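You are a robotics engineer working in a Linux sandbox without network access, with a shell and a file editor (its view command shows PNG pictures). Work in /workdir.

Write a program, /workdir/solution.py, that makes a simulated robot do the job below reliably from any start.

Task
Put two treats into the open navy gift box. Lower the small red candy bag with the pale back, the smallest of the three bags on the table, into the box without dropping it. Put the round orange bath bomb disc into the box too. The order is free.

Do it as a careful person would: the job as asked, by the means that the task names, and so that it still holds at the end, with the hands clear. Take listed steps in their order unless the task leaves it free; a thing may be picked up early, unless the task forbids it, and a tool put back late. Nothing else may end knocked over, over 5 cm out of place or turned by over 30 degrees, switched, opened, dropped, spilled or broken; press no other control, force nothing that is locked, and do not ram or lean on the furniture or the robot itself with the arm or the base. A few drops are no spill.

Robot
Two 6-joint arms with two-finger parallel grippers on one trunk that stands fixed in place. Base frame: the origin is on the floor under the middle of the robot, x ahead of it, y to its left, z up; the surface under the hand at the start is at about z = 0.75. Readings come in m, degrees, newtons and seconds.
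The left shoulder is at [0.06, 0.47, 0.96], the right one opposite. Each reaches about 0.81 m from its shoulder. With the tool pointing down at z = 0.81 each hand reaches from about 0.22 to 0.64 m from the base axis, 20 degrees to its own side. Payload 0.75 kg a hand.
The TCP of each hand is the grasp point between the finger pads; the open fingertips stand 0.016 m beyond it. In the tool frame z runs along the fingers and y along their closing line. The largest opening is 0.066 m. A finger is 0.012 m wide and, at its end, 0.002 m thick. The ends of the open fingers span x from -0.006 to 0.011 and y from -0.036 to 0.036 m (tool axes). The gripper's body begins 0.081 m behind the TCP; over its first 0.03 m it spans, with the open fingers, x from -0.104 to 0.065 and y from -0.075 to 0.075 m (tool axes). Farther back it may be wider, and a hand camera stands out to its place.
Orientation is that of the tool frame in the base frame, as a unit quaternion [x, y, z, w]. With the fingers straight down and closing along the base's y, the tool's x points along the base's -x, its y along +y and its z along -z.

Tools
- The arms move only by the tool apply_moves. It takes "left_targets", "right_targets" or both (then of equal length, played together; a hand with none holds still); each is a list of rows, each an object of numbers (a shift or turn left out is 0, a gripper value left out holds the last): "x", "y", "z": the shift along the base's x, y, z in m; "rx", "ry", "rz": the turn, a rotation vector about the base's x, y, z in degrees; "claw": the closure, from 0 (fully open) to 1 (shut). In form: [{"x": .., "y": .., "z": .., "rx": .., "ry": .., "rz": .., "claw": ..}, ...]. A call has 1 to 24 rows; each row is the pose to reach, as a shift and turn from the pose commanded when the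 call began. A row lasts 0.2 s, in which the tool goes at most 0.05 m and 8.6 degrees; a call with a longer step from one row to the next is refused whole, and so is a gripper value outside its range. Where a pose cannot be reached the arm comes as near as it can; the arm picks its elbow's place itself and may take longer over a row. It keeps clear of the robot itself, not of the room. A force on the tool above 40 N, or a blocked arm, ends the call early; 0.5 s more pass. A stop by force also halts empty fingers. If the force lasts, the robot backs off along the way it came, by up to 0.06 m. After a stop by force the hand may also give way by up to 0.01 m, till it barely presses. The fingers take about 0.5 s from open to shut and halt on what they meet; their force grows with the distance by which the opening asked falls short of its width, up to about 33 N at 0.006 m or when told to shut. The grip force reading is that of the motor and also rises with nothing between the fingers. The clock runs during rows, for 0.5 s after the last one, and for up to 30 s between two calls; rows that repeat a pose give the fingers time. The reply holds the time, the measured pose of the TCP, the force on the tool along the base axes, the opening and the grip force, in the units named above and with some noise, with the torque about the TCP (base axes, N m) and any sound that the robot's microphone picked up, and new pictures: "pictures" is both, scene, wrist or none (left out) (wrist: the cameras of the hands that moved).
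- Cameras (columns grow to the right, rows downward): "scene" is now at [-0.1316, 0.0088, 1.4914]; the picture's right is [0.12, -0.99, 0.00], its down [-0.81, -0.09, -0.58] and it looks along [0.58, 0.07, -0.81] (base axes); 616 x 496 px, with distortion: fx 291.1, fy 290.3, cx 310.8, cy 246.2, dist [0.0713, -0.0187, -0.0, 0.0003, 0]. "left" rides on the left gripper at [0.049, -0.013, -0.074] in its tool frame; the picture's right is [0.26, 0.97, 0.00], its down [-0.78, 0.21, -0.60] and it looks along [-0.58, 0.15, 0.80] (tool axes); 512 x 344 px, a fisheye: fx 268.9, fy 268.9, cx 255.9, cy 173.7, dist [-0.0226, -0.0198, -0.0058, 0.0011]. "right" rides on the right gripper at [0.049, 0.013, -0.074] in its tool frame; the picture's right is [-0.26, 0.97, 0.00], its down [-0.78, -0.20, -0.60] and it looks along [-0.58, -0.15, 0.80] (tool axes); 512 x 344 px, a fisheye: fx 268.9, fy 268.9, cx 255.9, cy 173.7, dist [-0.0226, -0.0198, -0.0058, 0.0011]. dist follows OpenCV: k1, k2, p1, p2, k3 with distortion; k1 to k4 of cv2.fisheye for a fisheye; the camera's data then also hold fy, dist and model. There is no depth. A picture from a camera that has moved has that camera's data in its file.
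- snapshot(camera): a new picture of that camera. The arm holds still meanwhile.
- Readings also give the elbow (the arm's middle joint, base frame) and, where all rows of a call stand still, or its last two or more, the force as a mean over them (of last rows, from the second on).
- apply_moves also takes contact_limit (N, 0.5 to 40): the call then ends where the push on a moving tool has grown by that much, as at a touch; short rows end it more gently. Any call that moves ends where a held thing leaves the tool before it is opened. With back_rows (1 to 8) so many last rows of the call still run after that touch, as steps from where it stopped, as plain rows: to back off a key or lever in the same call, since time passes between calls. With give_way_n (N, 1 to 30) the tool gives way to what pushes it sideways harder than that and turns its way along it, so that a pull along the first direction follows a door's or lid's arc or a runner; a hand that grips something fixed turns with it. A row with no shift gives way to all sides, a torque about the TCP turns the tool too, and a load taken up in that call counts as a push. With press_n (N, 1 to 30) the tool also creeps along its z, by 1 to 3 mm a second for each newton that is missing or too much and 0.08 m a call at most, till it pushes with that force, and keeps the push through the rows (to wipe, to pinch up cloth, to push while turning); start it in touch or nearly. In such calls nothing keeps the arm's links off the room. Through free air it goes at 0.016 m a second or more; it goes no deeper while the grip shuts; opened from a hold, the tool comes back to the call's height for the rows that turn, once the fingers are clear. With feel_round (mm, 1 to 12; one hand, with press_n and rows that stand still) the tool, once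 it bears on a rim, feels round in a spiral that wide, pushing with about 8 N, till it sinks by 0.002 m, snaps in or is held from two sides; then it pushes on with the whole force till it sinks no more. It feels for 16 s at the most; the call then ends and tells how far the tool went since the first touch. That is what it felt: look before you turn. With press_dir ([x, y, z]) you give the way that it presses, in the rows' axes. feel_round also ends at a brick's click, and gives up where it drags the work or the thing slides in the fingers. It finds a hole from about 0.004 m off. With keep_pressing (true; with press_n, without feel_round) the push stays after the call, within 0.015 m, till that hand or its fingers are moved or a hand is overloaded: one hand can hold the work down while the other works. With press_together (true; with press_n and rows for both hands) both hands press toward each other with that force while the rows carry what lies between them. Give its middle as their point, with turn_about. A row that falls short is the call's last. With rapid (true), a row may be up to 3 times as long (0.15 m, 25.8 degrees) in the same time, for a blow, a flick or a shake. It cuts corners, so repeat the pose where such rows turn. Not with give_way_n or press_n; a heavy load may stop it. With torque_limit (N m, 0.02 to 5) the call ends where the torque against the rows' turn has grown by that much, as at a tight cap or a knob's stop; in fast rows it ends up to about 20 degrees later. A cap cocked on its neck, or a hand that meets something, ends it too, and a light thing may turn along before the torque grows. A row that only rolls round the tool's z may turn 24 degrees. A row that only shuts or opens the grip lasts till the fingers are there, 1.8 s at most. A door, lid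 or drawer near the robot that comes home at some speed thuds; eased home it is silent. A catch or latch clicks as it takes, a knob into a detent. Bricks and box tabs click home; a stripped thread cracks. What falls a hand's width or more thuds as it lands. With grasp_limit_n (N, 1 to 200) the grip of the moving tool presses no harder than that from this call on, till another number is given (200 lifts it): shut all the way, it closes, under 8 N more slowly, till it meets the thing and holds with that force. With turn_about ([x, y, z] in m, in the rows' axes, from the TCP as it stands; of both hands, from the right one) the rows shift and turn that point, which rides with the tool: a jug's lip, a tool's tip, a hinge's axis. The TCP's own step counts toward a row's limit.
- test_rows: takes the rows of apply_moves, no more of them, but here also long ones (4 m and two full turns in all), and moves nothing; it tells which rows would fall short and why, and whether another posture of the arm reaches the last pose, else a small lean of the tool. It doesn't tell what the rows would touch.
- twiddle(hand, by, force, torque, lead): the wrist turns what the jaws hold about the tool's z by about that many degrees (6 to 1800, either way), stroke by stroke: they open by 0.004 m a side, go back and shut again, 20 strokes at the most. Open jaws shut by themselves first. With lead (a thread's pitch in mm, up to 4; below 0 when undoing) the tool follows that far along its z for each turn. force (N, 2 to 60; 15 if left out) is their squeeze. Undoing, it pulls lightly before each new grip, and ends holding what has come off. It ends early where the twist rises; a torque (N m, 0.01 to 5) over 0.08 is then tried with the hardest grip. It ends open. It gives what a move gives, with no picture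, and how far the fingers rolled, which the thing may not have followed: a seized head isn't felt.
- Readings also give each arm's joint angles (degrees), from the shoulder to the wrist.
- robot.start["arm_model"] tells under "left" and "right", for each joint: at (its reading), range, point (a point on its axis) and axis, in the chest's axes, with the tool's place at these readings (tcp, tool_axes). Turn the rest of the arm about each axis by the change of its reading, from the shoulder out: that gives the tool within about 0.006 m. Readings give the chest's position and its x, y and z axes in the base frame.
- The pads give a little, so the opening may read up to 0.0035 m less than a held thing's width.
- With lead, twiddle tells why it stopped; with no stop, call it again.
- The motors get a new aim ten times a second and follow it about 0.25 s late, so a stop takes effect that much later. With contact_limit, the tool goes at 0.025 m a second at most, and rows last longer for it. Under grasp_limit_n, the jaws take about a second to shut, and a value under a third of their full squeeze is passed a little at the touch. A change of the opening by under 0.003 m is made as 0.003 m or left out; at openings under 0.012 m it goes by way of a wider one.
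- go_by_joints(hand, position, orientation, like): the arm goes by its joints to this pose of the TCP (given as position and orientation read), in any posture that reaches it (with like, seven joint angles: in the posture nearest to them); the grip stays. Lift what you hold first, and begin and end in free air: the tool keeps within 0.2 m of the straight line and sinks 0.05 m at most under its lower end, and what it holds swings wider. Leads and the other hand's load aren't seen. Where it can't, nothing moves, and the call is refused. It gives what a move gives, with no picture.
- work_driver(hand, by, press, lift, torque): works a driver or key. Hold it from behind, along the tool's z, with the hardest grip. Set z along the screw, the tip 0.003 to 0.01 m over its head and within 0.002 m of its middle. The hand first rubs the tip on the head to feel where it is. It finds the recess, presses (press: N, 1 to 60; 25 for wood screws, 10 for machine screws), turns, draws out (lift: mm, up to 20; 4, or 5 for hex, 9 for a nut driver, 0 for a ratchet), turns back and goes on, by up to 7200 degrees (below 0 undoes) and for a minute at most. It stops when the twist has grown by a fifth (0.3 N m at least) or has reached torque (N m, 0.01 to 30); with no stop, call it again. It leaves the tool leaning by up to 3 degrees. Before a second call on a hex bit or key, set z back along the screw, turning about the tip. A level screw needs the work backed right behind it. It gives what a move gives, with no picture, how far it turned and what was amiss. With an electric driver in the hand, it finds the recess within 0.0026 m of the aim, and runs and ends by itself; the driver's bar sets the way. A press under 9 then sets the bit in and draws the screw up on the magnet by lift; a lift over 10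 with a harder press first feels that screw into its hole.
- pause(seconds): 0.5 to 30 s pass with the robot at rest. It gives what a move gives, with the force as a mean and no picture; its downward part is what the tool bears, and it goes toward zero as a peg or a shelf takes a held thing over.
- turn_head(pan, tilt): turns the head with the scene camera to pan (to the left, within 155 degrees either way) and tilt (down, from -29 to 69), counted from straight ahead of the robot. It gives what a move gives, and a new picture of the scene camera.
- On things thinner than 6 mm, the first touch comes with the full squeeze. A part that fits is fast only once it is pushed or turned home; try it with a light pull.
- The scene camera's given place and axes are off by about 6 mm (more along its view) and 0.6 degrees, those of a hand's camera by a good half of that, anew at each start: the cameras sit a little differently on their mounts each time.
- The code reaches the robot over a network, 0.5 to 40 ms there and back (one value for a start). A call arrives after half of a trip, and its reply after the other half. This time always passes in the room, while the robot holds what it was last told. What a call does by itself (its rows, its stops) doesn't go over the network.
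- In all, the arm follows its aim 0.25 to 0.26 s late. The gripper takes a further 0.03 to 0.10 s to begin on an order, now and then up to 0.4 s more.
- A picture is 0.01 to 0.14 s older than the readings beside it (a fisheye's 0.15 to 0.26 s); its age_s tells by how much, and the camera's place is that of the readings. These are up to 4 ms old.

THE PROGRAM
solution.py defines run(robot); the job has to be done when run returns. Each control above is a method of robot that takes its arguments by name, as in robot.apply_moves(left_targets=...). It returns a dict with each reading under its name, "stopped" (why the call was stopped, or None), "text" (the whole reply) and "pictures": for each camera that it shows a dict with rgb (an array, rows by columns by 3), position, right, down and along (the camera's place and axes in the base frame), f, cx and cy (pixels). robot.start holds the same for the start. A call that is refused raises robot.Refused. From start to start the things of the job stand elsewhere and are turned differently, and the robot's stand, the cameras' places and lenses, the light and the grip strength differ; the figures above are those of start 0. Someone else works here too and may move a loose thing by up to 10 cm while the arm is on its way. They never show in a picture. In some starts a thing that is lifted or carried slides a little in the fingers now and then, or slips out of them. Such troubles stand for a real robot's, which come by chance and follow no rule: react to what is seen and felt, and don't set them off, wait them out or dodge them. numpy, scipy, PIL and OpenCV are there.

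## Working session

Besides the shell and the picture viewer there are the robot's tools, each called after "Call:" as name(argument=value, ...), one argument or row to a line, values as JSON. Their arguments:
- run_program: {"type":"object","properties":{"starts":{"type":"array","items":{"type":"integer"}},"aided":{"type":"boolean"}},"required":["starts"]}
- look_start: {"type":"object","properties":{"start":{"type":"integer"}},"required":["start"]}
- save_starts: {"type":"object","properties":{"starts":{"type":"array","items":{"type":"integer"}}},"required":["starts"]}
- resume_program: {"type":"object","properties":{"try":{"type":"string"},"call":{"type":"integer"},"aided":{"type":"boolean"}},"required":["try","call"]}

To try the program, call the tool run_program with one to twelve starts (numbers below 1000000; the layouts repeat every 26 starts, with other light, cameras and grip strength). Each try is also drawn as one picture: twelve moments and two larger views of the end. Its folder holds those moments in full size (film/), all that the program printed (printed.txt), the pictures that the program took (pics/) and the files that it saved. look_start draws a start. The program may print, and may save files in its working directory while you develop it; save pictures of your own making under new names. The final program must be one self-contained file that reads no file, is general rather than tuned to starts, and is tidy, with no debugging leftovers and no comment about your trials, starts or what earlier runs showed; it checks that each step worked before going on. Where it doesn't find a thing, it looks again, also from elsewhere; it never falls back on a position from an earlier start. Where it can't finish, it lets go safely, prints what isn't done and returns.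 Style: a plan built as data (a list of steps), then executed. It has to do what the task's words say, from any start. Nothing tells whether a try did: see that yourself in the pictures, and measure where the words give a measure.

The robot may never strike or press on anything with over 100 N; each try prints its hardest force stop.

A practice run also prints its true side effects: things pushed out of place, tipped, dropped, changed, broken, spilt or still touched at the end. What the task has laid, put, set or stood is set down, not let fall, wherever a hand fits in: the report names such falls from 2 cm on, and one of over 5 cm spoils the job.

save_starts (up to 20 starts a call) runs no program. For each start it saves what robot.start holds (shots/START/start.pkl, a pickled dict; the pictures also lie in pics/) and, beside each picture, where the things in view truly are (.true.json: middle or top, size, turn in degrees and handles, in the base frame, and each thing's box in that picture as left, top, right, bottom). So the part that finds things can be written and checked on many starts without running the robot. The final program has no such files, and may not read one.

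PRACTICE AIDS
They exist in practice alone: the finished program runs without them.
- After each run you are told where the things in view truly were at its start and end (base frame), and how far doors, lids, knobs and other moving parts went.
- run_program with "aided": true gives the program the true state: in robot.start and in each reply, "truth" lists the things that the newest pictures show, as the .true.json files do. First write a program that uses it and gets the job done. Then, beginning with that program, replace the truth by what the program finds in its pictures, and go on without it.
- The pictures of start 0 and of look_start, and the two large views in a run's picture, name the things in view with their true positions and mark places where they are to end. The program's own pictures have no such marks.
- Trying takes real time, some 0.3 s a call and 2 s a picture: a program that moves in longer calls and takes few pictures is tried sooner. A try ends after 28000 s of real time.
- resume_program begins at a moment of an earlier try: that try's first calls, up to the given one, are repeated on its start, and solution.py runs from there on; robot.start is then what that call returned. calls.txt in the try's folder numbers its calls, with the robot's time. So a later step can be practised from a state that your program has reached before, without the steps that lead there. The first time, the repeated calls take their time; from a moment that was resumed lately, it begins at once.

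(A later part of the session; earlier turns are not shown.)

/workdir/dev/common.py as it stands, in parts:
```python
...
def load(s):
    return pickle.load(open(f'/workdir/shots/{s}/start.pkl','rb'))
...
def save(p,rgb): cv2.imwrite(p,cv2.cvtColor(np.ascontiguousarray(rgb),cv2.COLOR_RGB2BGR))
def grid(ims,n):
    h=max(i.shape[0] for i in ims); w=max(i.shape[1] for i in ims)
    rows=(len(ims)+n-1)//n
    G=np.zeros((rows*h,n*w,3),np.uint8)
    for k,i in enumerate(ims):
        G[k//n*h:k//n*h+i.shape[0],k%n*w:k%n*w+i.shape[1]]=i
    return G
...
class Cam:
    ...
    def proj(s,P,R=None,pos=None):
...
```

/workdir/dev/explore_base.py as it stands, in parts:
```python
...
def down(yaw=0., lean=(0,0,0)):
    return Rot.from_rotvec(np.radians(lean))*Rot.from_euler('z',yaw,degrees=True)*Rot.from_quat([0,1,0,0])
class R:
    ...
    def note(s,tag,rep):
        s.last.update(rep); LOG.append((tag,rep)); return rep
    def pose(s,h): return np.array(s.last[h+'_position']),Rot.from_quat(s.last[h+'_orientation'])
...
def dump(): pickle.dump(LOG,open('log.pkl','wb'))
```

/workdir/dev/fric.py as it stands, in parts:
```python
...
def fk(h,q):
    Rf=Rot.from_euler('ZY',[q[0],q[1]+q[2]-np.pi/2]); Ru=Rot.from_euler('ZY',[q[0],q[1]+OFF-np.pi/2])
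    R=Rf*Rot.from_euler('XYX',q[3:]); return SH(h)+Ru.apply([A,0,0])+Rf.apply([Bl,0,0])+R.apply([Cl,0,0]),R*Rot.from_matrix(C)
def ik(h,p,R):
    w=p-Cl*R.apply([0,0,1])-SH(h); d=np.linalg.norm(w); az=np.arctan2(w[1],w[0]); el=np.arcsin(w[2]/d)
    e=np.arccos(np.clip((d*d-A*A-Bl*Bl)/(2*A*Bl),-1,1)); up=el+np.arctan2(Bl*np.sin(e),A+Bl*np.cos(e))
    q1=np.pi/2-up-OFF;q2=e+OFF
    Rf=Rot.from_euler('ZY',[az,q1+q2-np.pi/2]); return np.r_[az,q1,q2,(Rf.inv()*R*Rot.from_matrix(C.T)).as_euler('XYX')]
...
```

```bash
cd /workdir; cat dev/explore_base.py > solution.py; sed -n '3,14p' dev/fric.py >> solution.py; cat >> solution.py <<'E'
def run(robot):
    r=R(robot); h='right'; out=[]
    try:
        cmd=list(r.pose(h))
        def toq(qs,tag):
            rows=[]
            for q in qs:
                p,Rr=fk(h,q); rows.append(dict(zip('x y z rx ry rz'.split(),map(float,np.r_[p-cmd[0],np.degrees((Rr*cmd[1].inv()).as_rotvec())]))))
            rep=r.note(tag,robot.apply_moves(right_targets=rows)); cmd[:]=p,Rr
            out.append((tag,qs[-1],ik(h,*r.pose(h)),rep))
        q=ik(h,*cmd)
        for P,yaw in(([0.35,-0.25,0.95],0),([0.5,-0.12,0.98],0)):
            q0=ik(h,np.array(P),down(yaw)); toq(np.linspace(q,q0,15),'go'); q=q0
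            for j in range(6):
                for d in(4,0,-4,0):
                    q1=q0.copy(); q1[j]+=np.radians(d); toq(np.linspace(q,q1,3)[1:],'j%d'%j); q=q1
            toq([q],'still');toq([q]*10,'still')
            for d in(-.5,-1,-1.5,-2,-2.5,-3,-3.5,-4):
                q1=q0.copy(); q1[1:]+=np.radians(d); toq([q1],'small'); q=q1
    finally: pickle.dump(out,open('out.pkl','wb'))
E
```

```text
(no output)
```

Call:
run_program(
  starts=[2,17],
)

```text
start 2: the program crashed; ended at 0 s after 0 calls; force stops 0; side effects: none; picture: runs/006_start2/film.png
truly, at the start (base frame, m): candy bag middle [0.355, 0.274, 0.835], turned -98.0 degrees; navy gift box middle [0.438, 0.034, 0.816], turned 102.0 degrees; bath bomb disc middle [0.34, -0.264, 0.773], turned 95.0 degrees; bath bomb box flap middle [0.52, 0.172, 0.803], turned to 0.0 degrees (shut 0.0, open 150.0); black bath bomb box middle [0.545, 0.048, 0.804], turned 101.0 degrees
truly, at the end (base frame, m): candy bag middle [0.355, 0.274, 0.835], turned -98.0 degrees; navy gift box middle [0.438, 0.034, 0.816], turned 102.0 degrees; bath bomb disc middle [0.34, -0.264, 0.773], turned 95.0 degrees; bath bomb box flap middle [0.52, 0.172, 0.803], turned to 0.0 degrees (shut 0.0, open 150.0); black bath bomb box middle [0.545, 0.048, 0.804], turned 101.0 degrees
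truly, parts that move: bath bomb box flap turns from 0 (shut) to 150 (open) degrees: 0 at the start, 0 to 0 on the way, 0 at the end
Traceback (most recent call last):
  File "solution.py", line 45
    def run(robot):
    ^^^
IndentationError: expected an indented block after function definition on line 44

start 17: the program crashed; ended at 0 s after 0 calls; force stops 0; side effects: none; picture: runs/006_start17/film.png
truly, at the start (base frame, m): candy bag middle [0.371, 0.404, 0.835], turned 176.0 degrees; navy gift box middle [0.514, 0.132, 0.816], turned 102.0 degrees; bath bomb disc middle [0.563, -0.043, 0.773], turned 4.0 degrees
truly, at the end (base frame, m): candy bag middle [0.371, 0.404, 0.835], turned 176.0 degrees; navy gift box middle [0.514, 0.132, 0.816], turned 102.0 degrees; bath bomb disc middle [0.563, -0.043, 0.773], turned 4.0 degrees
Traceback (most recent call last):
  File "solution.py", line 45
    def run(robot):
    ^^^
IndentationError: expected an indented block after function definition on line 44
```

```bash
cd /workdir/dev; python3 -c "
from common import *
np.set_printoptions(precision=2,suppress=True,linewidth=200)
o=pickle.load(open(glob.glob('../runs/006_start2/out.pkl')[0],'rb'))
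for t,qc,q,r in o[:46]: print(t,np.degrees(qc-q),r['right_contact_force'],r['right_ft_torque'],r['stopped'] or '')
o=pickle.load(open(glob.glob('../runs/006_start17/out.pkl')[0],'rb'))
for t,qc,q,r in o[:25]: print(t,np.degrees(qc-q))
"
```

```text
Traceback (most recent call last):
  File "<string>", line 4, in <module>
    o=pickle.load(open(glob.glob('../runs/006_start2/out.pkl')[0],'rb'))
                       ~~~~~~~~~~~~~~~~~~~~~~~~~~~~~~~~~~~~~~~^^^
IndexError: list index out of range
```

```bash
cd /workdir; sed -i '/^def jac(h,q):$/d' solution.py && python3 -m py_compile solution.py && echo ok
```

```text
ok
```

Call:
run_program(
  starts=[2,17],
  aided=true,
)

```text
start 2: the program ran to its end; ended at 71 s after 70 calls; force stops 0; side effects: none; picture: runs/007_start2/film.png
truly, at the start (base frame, m): candy bag middle [0.355, 0.274, 0.835], turned -98.0 degrees; navy gift box middle [0.438, 0.034, 0.816], turned 102.0 degrees; bath bomb disc middle [0.34, -0.264, 0.773], turned 95.0 degrees; bath bomb box flap middle [0.52, 0.172, 0.803], turned to 0.0 degrees (shut 0.0, open 150.0); black bath bomb box middle [0.545, 0.048, 0.804], turned 101.0 degrees
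truly, at the end (base frame, m): candy bag middle [0.355, 0.274, 0.835], turned -98.0 degrees; navy gift box middle [0.438, 0.034, 0.816], turned 102.0 degrees; bath bomb disc middle [0.34, -0.264, 0.773], turned 95.0 degrees; black bath bomb box middle [0.545, 0.048, 0.804], turned 101.0 degrees; bath bomb box flap middle [0.52, 0.172, 0.803], turned to 0.0 degrees (shut 0.0, open 150.0); wooden gift tag middle [0.73, -0.2, 0.752], turned 40.0 degrees; wooden gift tag middle [0.81, -0.175, 0.752], turned 98.0 degrees; ink pad middle [0.434, -0.41, 0.757], turned 90.0 degrees; ink pad lid middle [0.362, -0.41, 0.753], turned to 180.0 degrees (shut 0.0, open 180.0); boo basket middle [0.685, -0.46, 0.846], turned 93.0 degrees
truly, parts that move: bath bomb box flap turns from 0 (shut) to 150 (open) degrees: 0 at the start, 0 to 0 on the way, 0 at the end; ink pad lid turns from 0 (shut) to 180 (open) degrees: 180 at the start, 180 to 180 on the way, 180 at the end

start 17: the program ran to its end; ended at 70 s after 70 calls; force stops 0; side effects: none; picture: runs/007_start17/film.png
truly, at the start (base frame, m): candy bag middle [0.371, 0.404, 0.835], turned 176.0 degrees; navy gift box middle [0.514, 0.132, 0.816], turned 102.0 degrees; bath bomb disc middle [0.563, -0.043, 0.773], turned 4.0 degrees
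truly, at the end (base frame, m): candy bag middle [0.371, 0.404, 0.835], turned 176.0 degrees; navy gift box middle [0.514, 0.132, 0.816], turned 102.0 degrees; bath bomb disc middle [0.563, -0.043, 0.773], turned 4.0 degrees; black bath bomb box middle [0.652, 0.129, 0.804], turned 101.0 degrees; wooden gift tag middle [0.73, -0.2, 0.752], turned 40.0 degrees; wooden gift tag middle [0.81, -0.175, 0.752], turned 98.0 degrees; ink pad middle [0.434, -0.41, 0.757], turned 90.0 degrees; ink pad lid middle [0.362, -0.41, 0.753], turned to 180.0 degrees (shut 0.0, open 180.0); boo basket middle [0.685, -0.46, 0.846], turned 93.0 degrees; bath bomb box flap middle [0.627, 0.253, 0.803], turned to 0.0 degrees (shut 0.0, open 150.0)
truly, parts that move: ink pad lid turns from 0 (shut) to 180 (open) degrees: 180 at the start, 180 to 180 on the way, 180 at the end; bath bomb box flap turns from 0 (shut) to 150 (open) degrees: 0 at the start, 0 to 0 on the way, 0 at the end
```

```bash
cd /workdir/dev; python3 -c "
from common import *
np.set_printoptions(precision=2,suppress=True,linewidth=200)
o=pickle.load(open(glob.glob('../runs/007_start2/out.pkl')[0],'rb'))
for t,qc,q,r in o[:46]: print(t,np.degrees(qc-q),r['right_contact_force'],r['right_ft_torque'],r['stopped'] or '')
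o=pickle.load(open(glob.glob('../runs/007_start17/out.pkl')[0],'rb'))
for t,qc,q,r in o[:25]: print(t,np.degrees(qc-q))
"
```

```text
go [-0.07 -0.68  0.33 -0.35 -0.84  0.39] [13.1, 10.5, 1.0] [-0.26, 0.21, 0.01] 
j0 [ 0.24 -0.61  0.07 -0.5  -0.41  0.32] [10.6, 8.2, 0.5] [-0.31, 0.22, 0.1] 
j0 [ 0.26 -0.44 -0.3  -0.59 -0.    0.58] [9.3, 6.2, -2.4] [0.11, -0.05, 0.0] 
j0 [-0.32 -0.5  -0.24 -0.44 -0.24  0.28] [3.7, 3.7, -4.4] [0.24, -0.24, -0.06] 
j0 [ 0.43 -0.22 -0.31 -0.56 -0.36  0.4 ] [9.2, 6.5, -1.3] [-0.17, 0.29, -0.07] 
j1 [ 0.28  1.53 -0.33 -0.52 -0.13  0.36] [0.4, 1.9, 6.4] [-0.24, 0.19, -0.01] 
j1 [ 0.34 -0.83 -0.37 -0.56 -0.27  0.42] [3.1, 0.8, -7.7] [0.12, -0.3, 0.0] 
j1 [ 0.17 -1.04 -0.03 -0.45 -0.46  0.2 ] [1.4, 0.4, -6.3] [0.17, -0.02, -0.02] 
j1 [ 0.34  1.37 -0.08 -0.59 -0.31  0.54] [-3.9, -2.0, 2.9] [-0.13, 0.14, 0.03] 
j2 [ 0.14  1.2   0.02 -0.57 -0.41  0.35] [4.8, 2.7, 4.4] [0.0, 0.02, 0.02] 
j2 [ 0.12  1.27 -1.29 -0.49 -0.21  0.41] [-7.5, -5.3, -2.8] [-0.27, 0.23, 0.02] 
j2 [ 0.21  1.2  -0.88 -0.51 -0.37  0.48] [-9.5, -8.9, -3.5] [-0.22, 0.15, 0.02] 
j2 [ 0.18  1.22 -0.09 -0.59 -0.15  0.5 ] [3.3, 3.5, 4.4] [-0.11, 0.08, -0.01] 
j3 [ 0.24  1.19 -0.11 -0.22 -0.26  0.4 ] [3.1, 1.7, 4.2] [-0.24, 0.19, 0.13] 
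j3 [ 0.37  1.23 -0.22 -0.83 -0.14  0.42] [-2.0, 0.0, 4.1] [-0.11, 0.29, -0.03] 
j3 [ 0.36  1.01 -0.14 -0.79 -0.27  0.52] [-0.9, -1.7, 1.4] [0.25, -0.09, 0.0] 
j3 [ 0.3   0.97 -0.11 -0.27 -0.24  0.62] [-3.9, -3.2, 0.0] [0.15, -0.35, 0.1] 
j4 [ 0.33  0.97 -0.14 -0.5   0.24  0.6 ] [3.8, 2.5, 2.7] [0.17, -0.29, -0.03] 
j4 [ 0.33  0.94 -0.1  -0.51 -0.92  0.73] [-6.2, -3.9, -0.7] [-0.21, 0.25, -0.01] 
j4 [ 0.29  0.99 -0.21 -0.46 -0.18  0.69] [3.8, 3.1, 4.7] [-0.28, 0.21, 0.01] 
j4 [ 0.41  0.95 -0.2  -0.59  0.23  0.73] [3.7, 3.3, 2.4] [0.13, -0.31, -0.02] 
j5 [ 0.39  0.95 -0.2  -0.4  -0.3   0.85] [4.3, 1.7, 3.5] [-0.18, 0.06, 0.1] 
j5 [ 0.37  0.96 -0.24 -0.42 -0.28  0.4 ] [2.7, 1.1, 3.1] [-0.05, -0.02, -0.01] 
j5 [ 0.35  0.97 -0.27 -0.43 -0.28 -0.07] [0.6, 0.0, 1.9] [-0.05, -0.06, 0.0] 
j5 [ 0.34  0.97 -0.29 -0.42 -0.24  0.83] [-0.6, 0.0, 1.5] [-0.12, 0.07, 0.06] 
still [ 0.38  0.9  -0.23 -0.49 -0.33  0.89] [0.3, 0.5, 3.0] [-0.09, 0.01, 0.06] 
still [ 0.33  0.87 -0.24 -0.49 -0.28  0.85] [0.1, -1.7, 1.4] [-0.06, 0.04, 0.07] 
small [ 0.35  0.52 -0.84 -0.7  -0.47  0.38] [-5.5, -4.7, -4.4] [-0.09, 0.33, -0.09] 
small [ 0.35 -0.09 -0.45 -0.6  -0.6  -0.1 ] [-3.1, -3.2, -6.5] [0.0, 0.14, -0.07] 
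small [ 0.34 -0.6  -0.46 -0.67 -0.61  0.5 ] [2.6, 2.8, -6.3] [-0.28, 0.2, -0.06] 
small [ 0.36 -0.55 -0.7  -0.78 -0.63  0.24] [0.6, 0.3, -7.7] [-0.17, 0.31, -0.06] 
small [ 0.36 -0.78 -0.6  -0.59 -0.64  0.43] [0.4, 1.2, -6.8] [-0.14, 0.35, -0.05] 
small [ 0.37 -0.44 -0.96 -0.87 -0.17  0.68] [0.0, 0.7, -7.3] [-0.15, 0.34, -0.13] 
small [ 0.38 -0.65 -0.63 -0.95 -0.56  0.64] [0.6, 0.8, -7.5] [0.02, 0.18, -0.13] 
small [ 0.39 -0.63 -0.62 -0.77 -0.73  0.3 ] [0.5, 1.2, -7.4] [-0.14, 0.33, -0.06] 
go [ 0.42  1.98 -3.76 -0.26  1.83  0.24] [-20.7, -17.3, -7.4] [0.12, -0.26, 0.01] 
j0 [ 0.47  0.72 -4.1  -0.5   2.44  0.14] [20.3, 18.6, 4.7] [-0.22, 0.15, 0.01] 
j0 [ 0.1   1.08 -4.17 -0.4   2.23  0.23] [-10.7, -8.0, -6.4] [0.18, -0.09, 0.0] 
j0 [ 0.08  0.97 -3.54 -0.54  1.67  0.28] [-9.8, -6.0, -5.5] [0.25, -0.15, 0.09] 
j0 [ 0.33  1.04 -1.97 -0.43  0.96  0.22] [-3.3, -4.0, 1.8] [-0.07, 0.25, 0.05] 
j1 [ 0.26  1.53 -2.17 -0.33  1.09  0.18] [-14.3, -9.3, -0.4] [-0.03, 0.09, 0.03] 
j1 [ 0.31 -1.17 -2.51 -0.37  1.19  0.1 ] [0.6, -0.5, -7.6] [0.26, -0.24, 0.01] 
j1 [ 0.33 -1.23 -1.77 -0.41  0.92  0.21] [-3.4, -2.4, -8.0] [0.29, -0.2, 0.02] 
j1 [ 0.38  2.02 -3.53 -0.61  1.68  0.23] [-20.4, -15.2, -7.0] [0.2, -0.22, 0.0] 
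j2 [ 0.34  1.01 -4.81 -0.46  2.6   0.14] [3.7, 2.3, -3.4] [0.27, -0.18, 0.02] 
j2 [ 0.36  1.28 -2.86 -0.5   1.52  0.23] [10.5, 7.0, 5.3] [-0.24, 0.26, 0.04] 
go [ 0.31 -0.7   0.6  -0.27 -1.    0.28]
j0 [ 0.69  0.07 -0.18 -0.63 -0.45  0.58]
j0 [ 0.46  0.16 -0.15 -0.53 -0.5   0.87]
j0 [ 0.2   0.11 -0.27 -0.49 -0.5   0.7 ]
j0 [ 0.79  0.25 -0.45 -0.61 -0.38  0.77]
j1 [ 0.43  1.9  -0.45 -0.51 -0.38  0.5 ]
j1 [ 0.55 -0.13 -0.35 -0.7  -0.6   0.56]
j1 [ 0.52 -0.6  -0.13 -0.59 -0.56  0.6 ]
j1 [ 0.59  1.72 -0.03 -0.66 -0.79  0.57]
j2 [ 0.47  1.65  0.14 -0.58 -0.82  0.57]
j2 [ 0.54  1.61 -0.85 -0.58 -0.93  0.62]
j2 [ 0.53  1.65 -0.54 -0.67 -0.78  0.62]
j2 [ 0.51  1.7  -0.06 -0.59 -0.66  0.47]
j3 [ 0.32  1.64 -0.11 -0.2  -0.7   0.1 ]
j3 [ 0.35  1.67 -0.22 -0.83 -0.58  0.28]
j3 [ 0.46  1.57 -0.09 -1.09 -0.67  0.64]
j3 [ 0.45  1.62 -0.23 -0.29 -0.61  0.55]
j4 [ 0.5   1.58 -0.15 -0.42 -0.28  0.63]
j4 [ 0.48  1.52 -0.15 -0.42 -0.94  0.74]
j4 [ 0.51  1.6  -0.26 -0.67 -0.6   0.75]
j4 [ 0.56  1.52 -0.15 -0.69 -0.32  0.79]
j5 [ 0.43  1.54 -0.21 -0.63 -0.41  0.63]
j5 [ 0.38  1.6  -0.31 -0.58 -0.31  0.  ]
j5 [ 0.38  1.48 -0.18 -0.59 -0.5   0.13]
j5 [ 0.39  1.5  -0.24 -0.56 -0.44  0.7 ]
```

```bash
cd /workdir/dev; cat >> common.py <<'E'
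def pictures(d):
    """(tag, camera name, picture, readings, truth) of an exploration log"""
    L=pickle.load(open(d+'/log.pkl','rb')); last={};T={}
    for t,r in L:
        last.update(r)
        for x in r.get('truth',[]): T[x['name']]=x
        for c,p in r.get('pictures',{}).items(): yield t,c,p,dict(last),dict(T)
SET=[1,2,4,8,9,10,13,14,17,22,23,24]
E
python3 -c "
from common import *
A=[];B=[]
for s in SET:
    k=0
    for t,c,p,r,T in pictures(f'../runs/005_start{s}'):
        if t=='survey': A.append(p['rgb'][130:340])
        if t=='disc' and c=='right':
            k+=1
            if k==2: B.append(p['rgb'][20:220,140:380])
save('g0.png',grid(A,3)); save('g1.png',grid(B,6))
"
```

```text
(no output)
```

View /workdir/dev/g0.png

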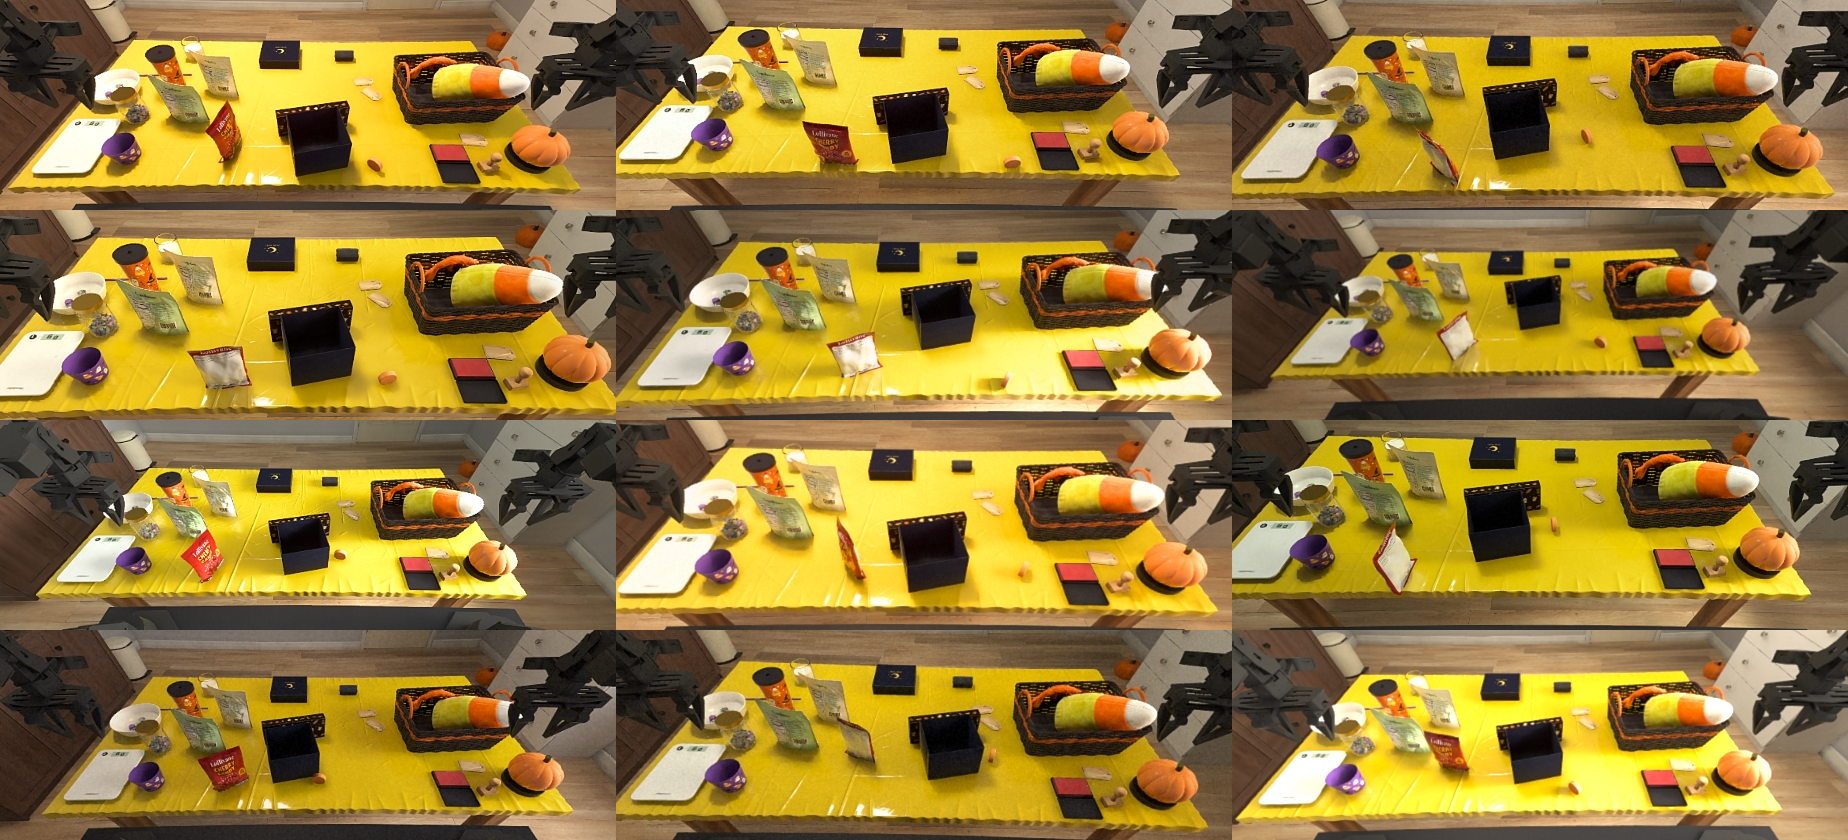

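View /workdir/dev/g1.png

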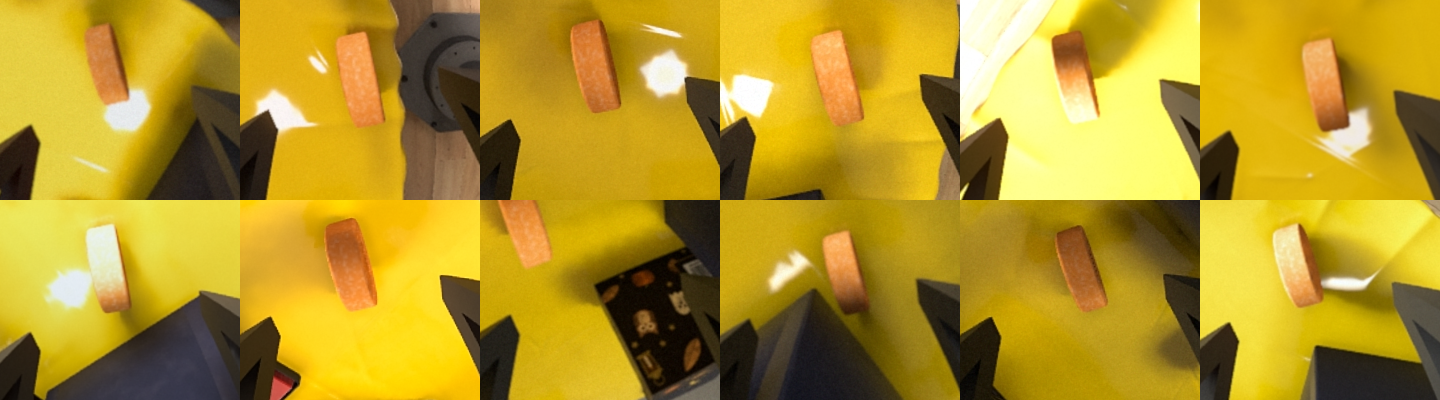

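```bash
cd /workdir/dev; python3 -c "
from common import *
A=[];B=[];C=[];D=[]
for s in SET:
    k=0;m=0
    for t,c,p,r,T in pictures(f'../runs/005_start{s}'):
        if t=='survey':
            cam=Cam(p)
            x,y=np.round(cam.proj(T['bath bomb disc']['centre'])).astype(int); A.append(cv2.resize(p['rgb'][y-16:y+16,x-16:x+16],None,fx=5,fy=5,interpolation=0))
            x,y=np.round(cam.proj(T['candy bag']['centre'])).astype(int); B.append(cv2.resize(p['rgb'][y-40:y+40,x-40:x+40],None,fx=2,fy=2,interpolation=0))
        if t=='bag':
            k+=1
            if k==2 or (k==3 and s in (1,2,9,13)): C.append(cv2.resize(p['rgb'],None,fx=.75,fy=.75,interpolation=cv2.INTER_AREA))
        if t=='box' and s in (1,10,13,17):
            D.append(cv2.resize(p['rgb'] if c!='scene' else p['rgb'][100:330,140:482],(384,258),interpolation=cv2.INTER_AREA))
save('g0.png',grid(A+B,12)); save('g1.png',grid(C,4)); save('g2.png',grid(D,4))
"
```

```text
(no output)
```

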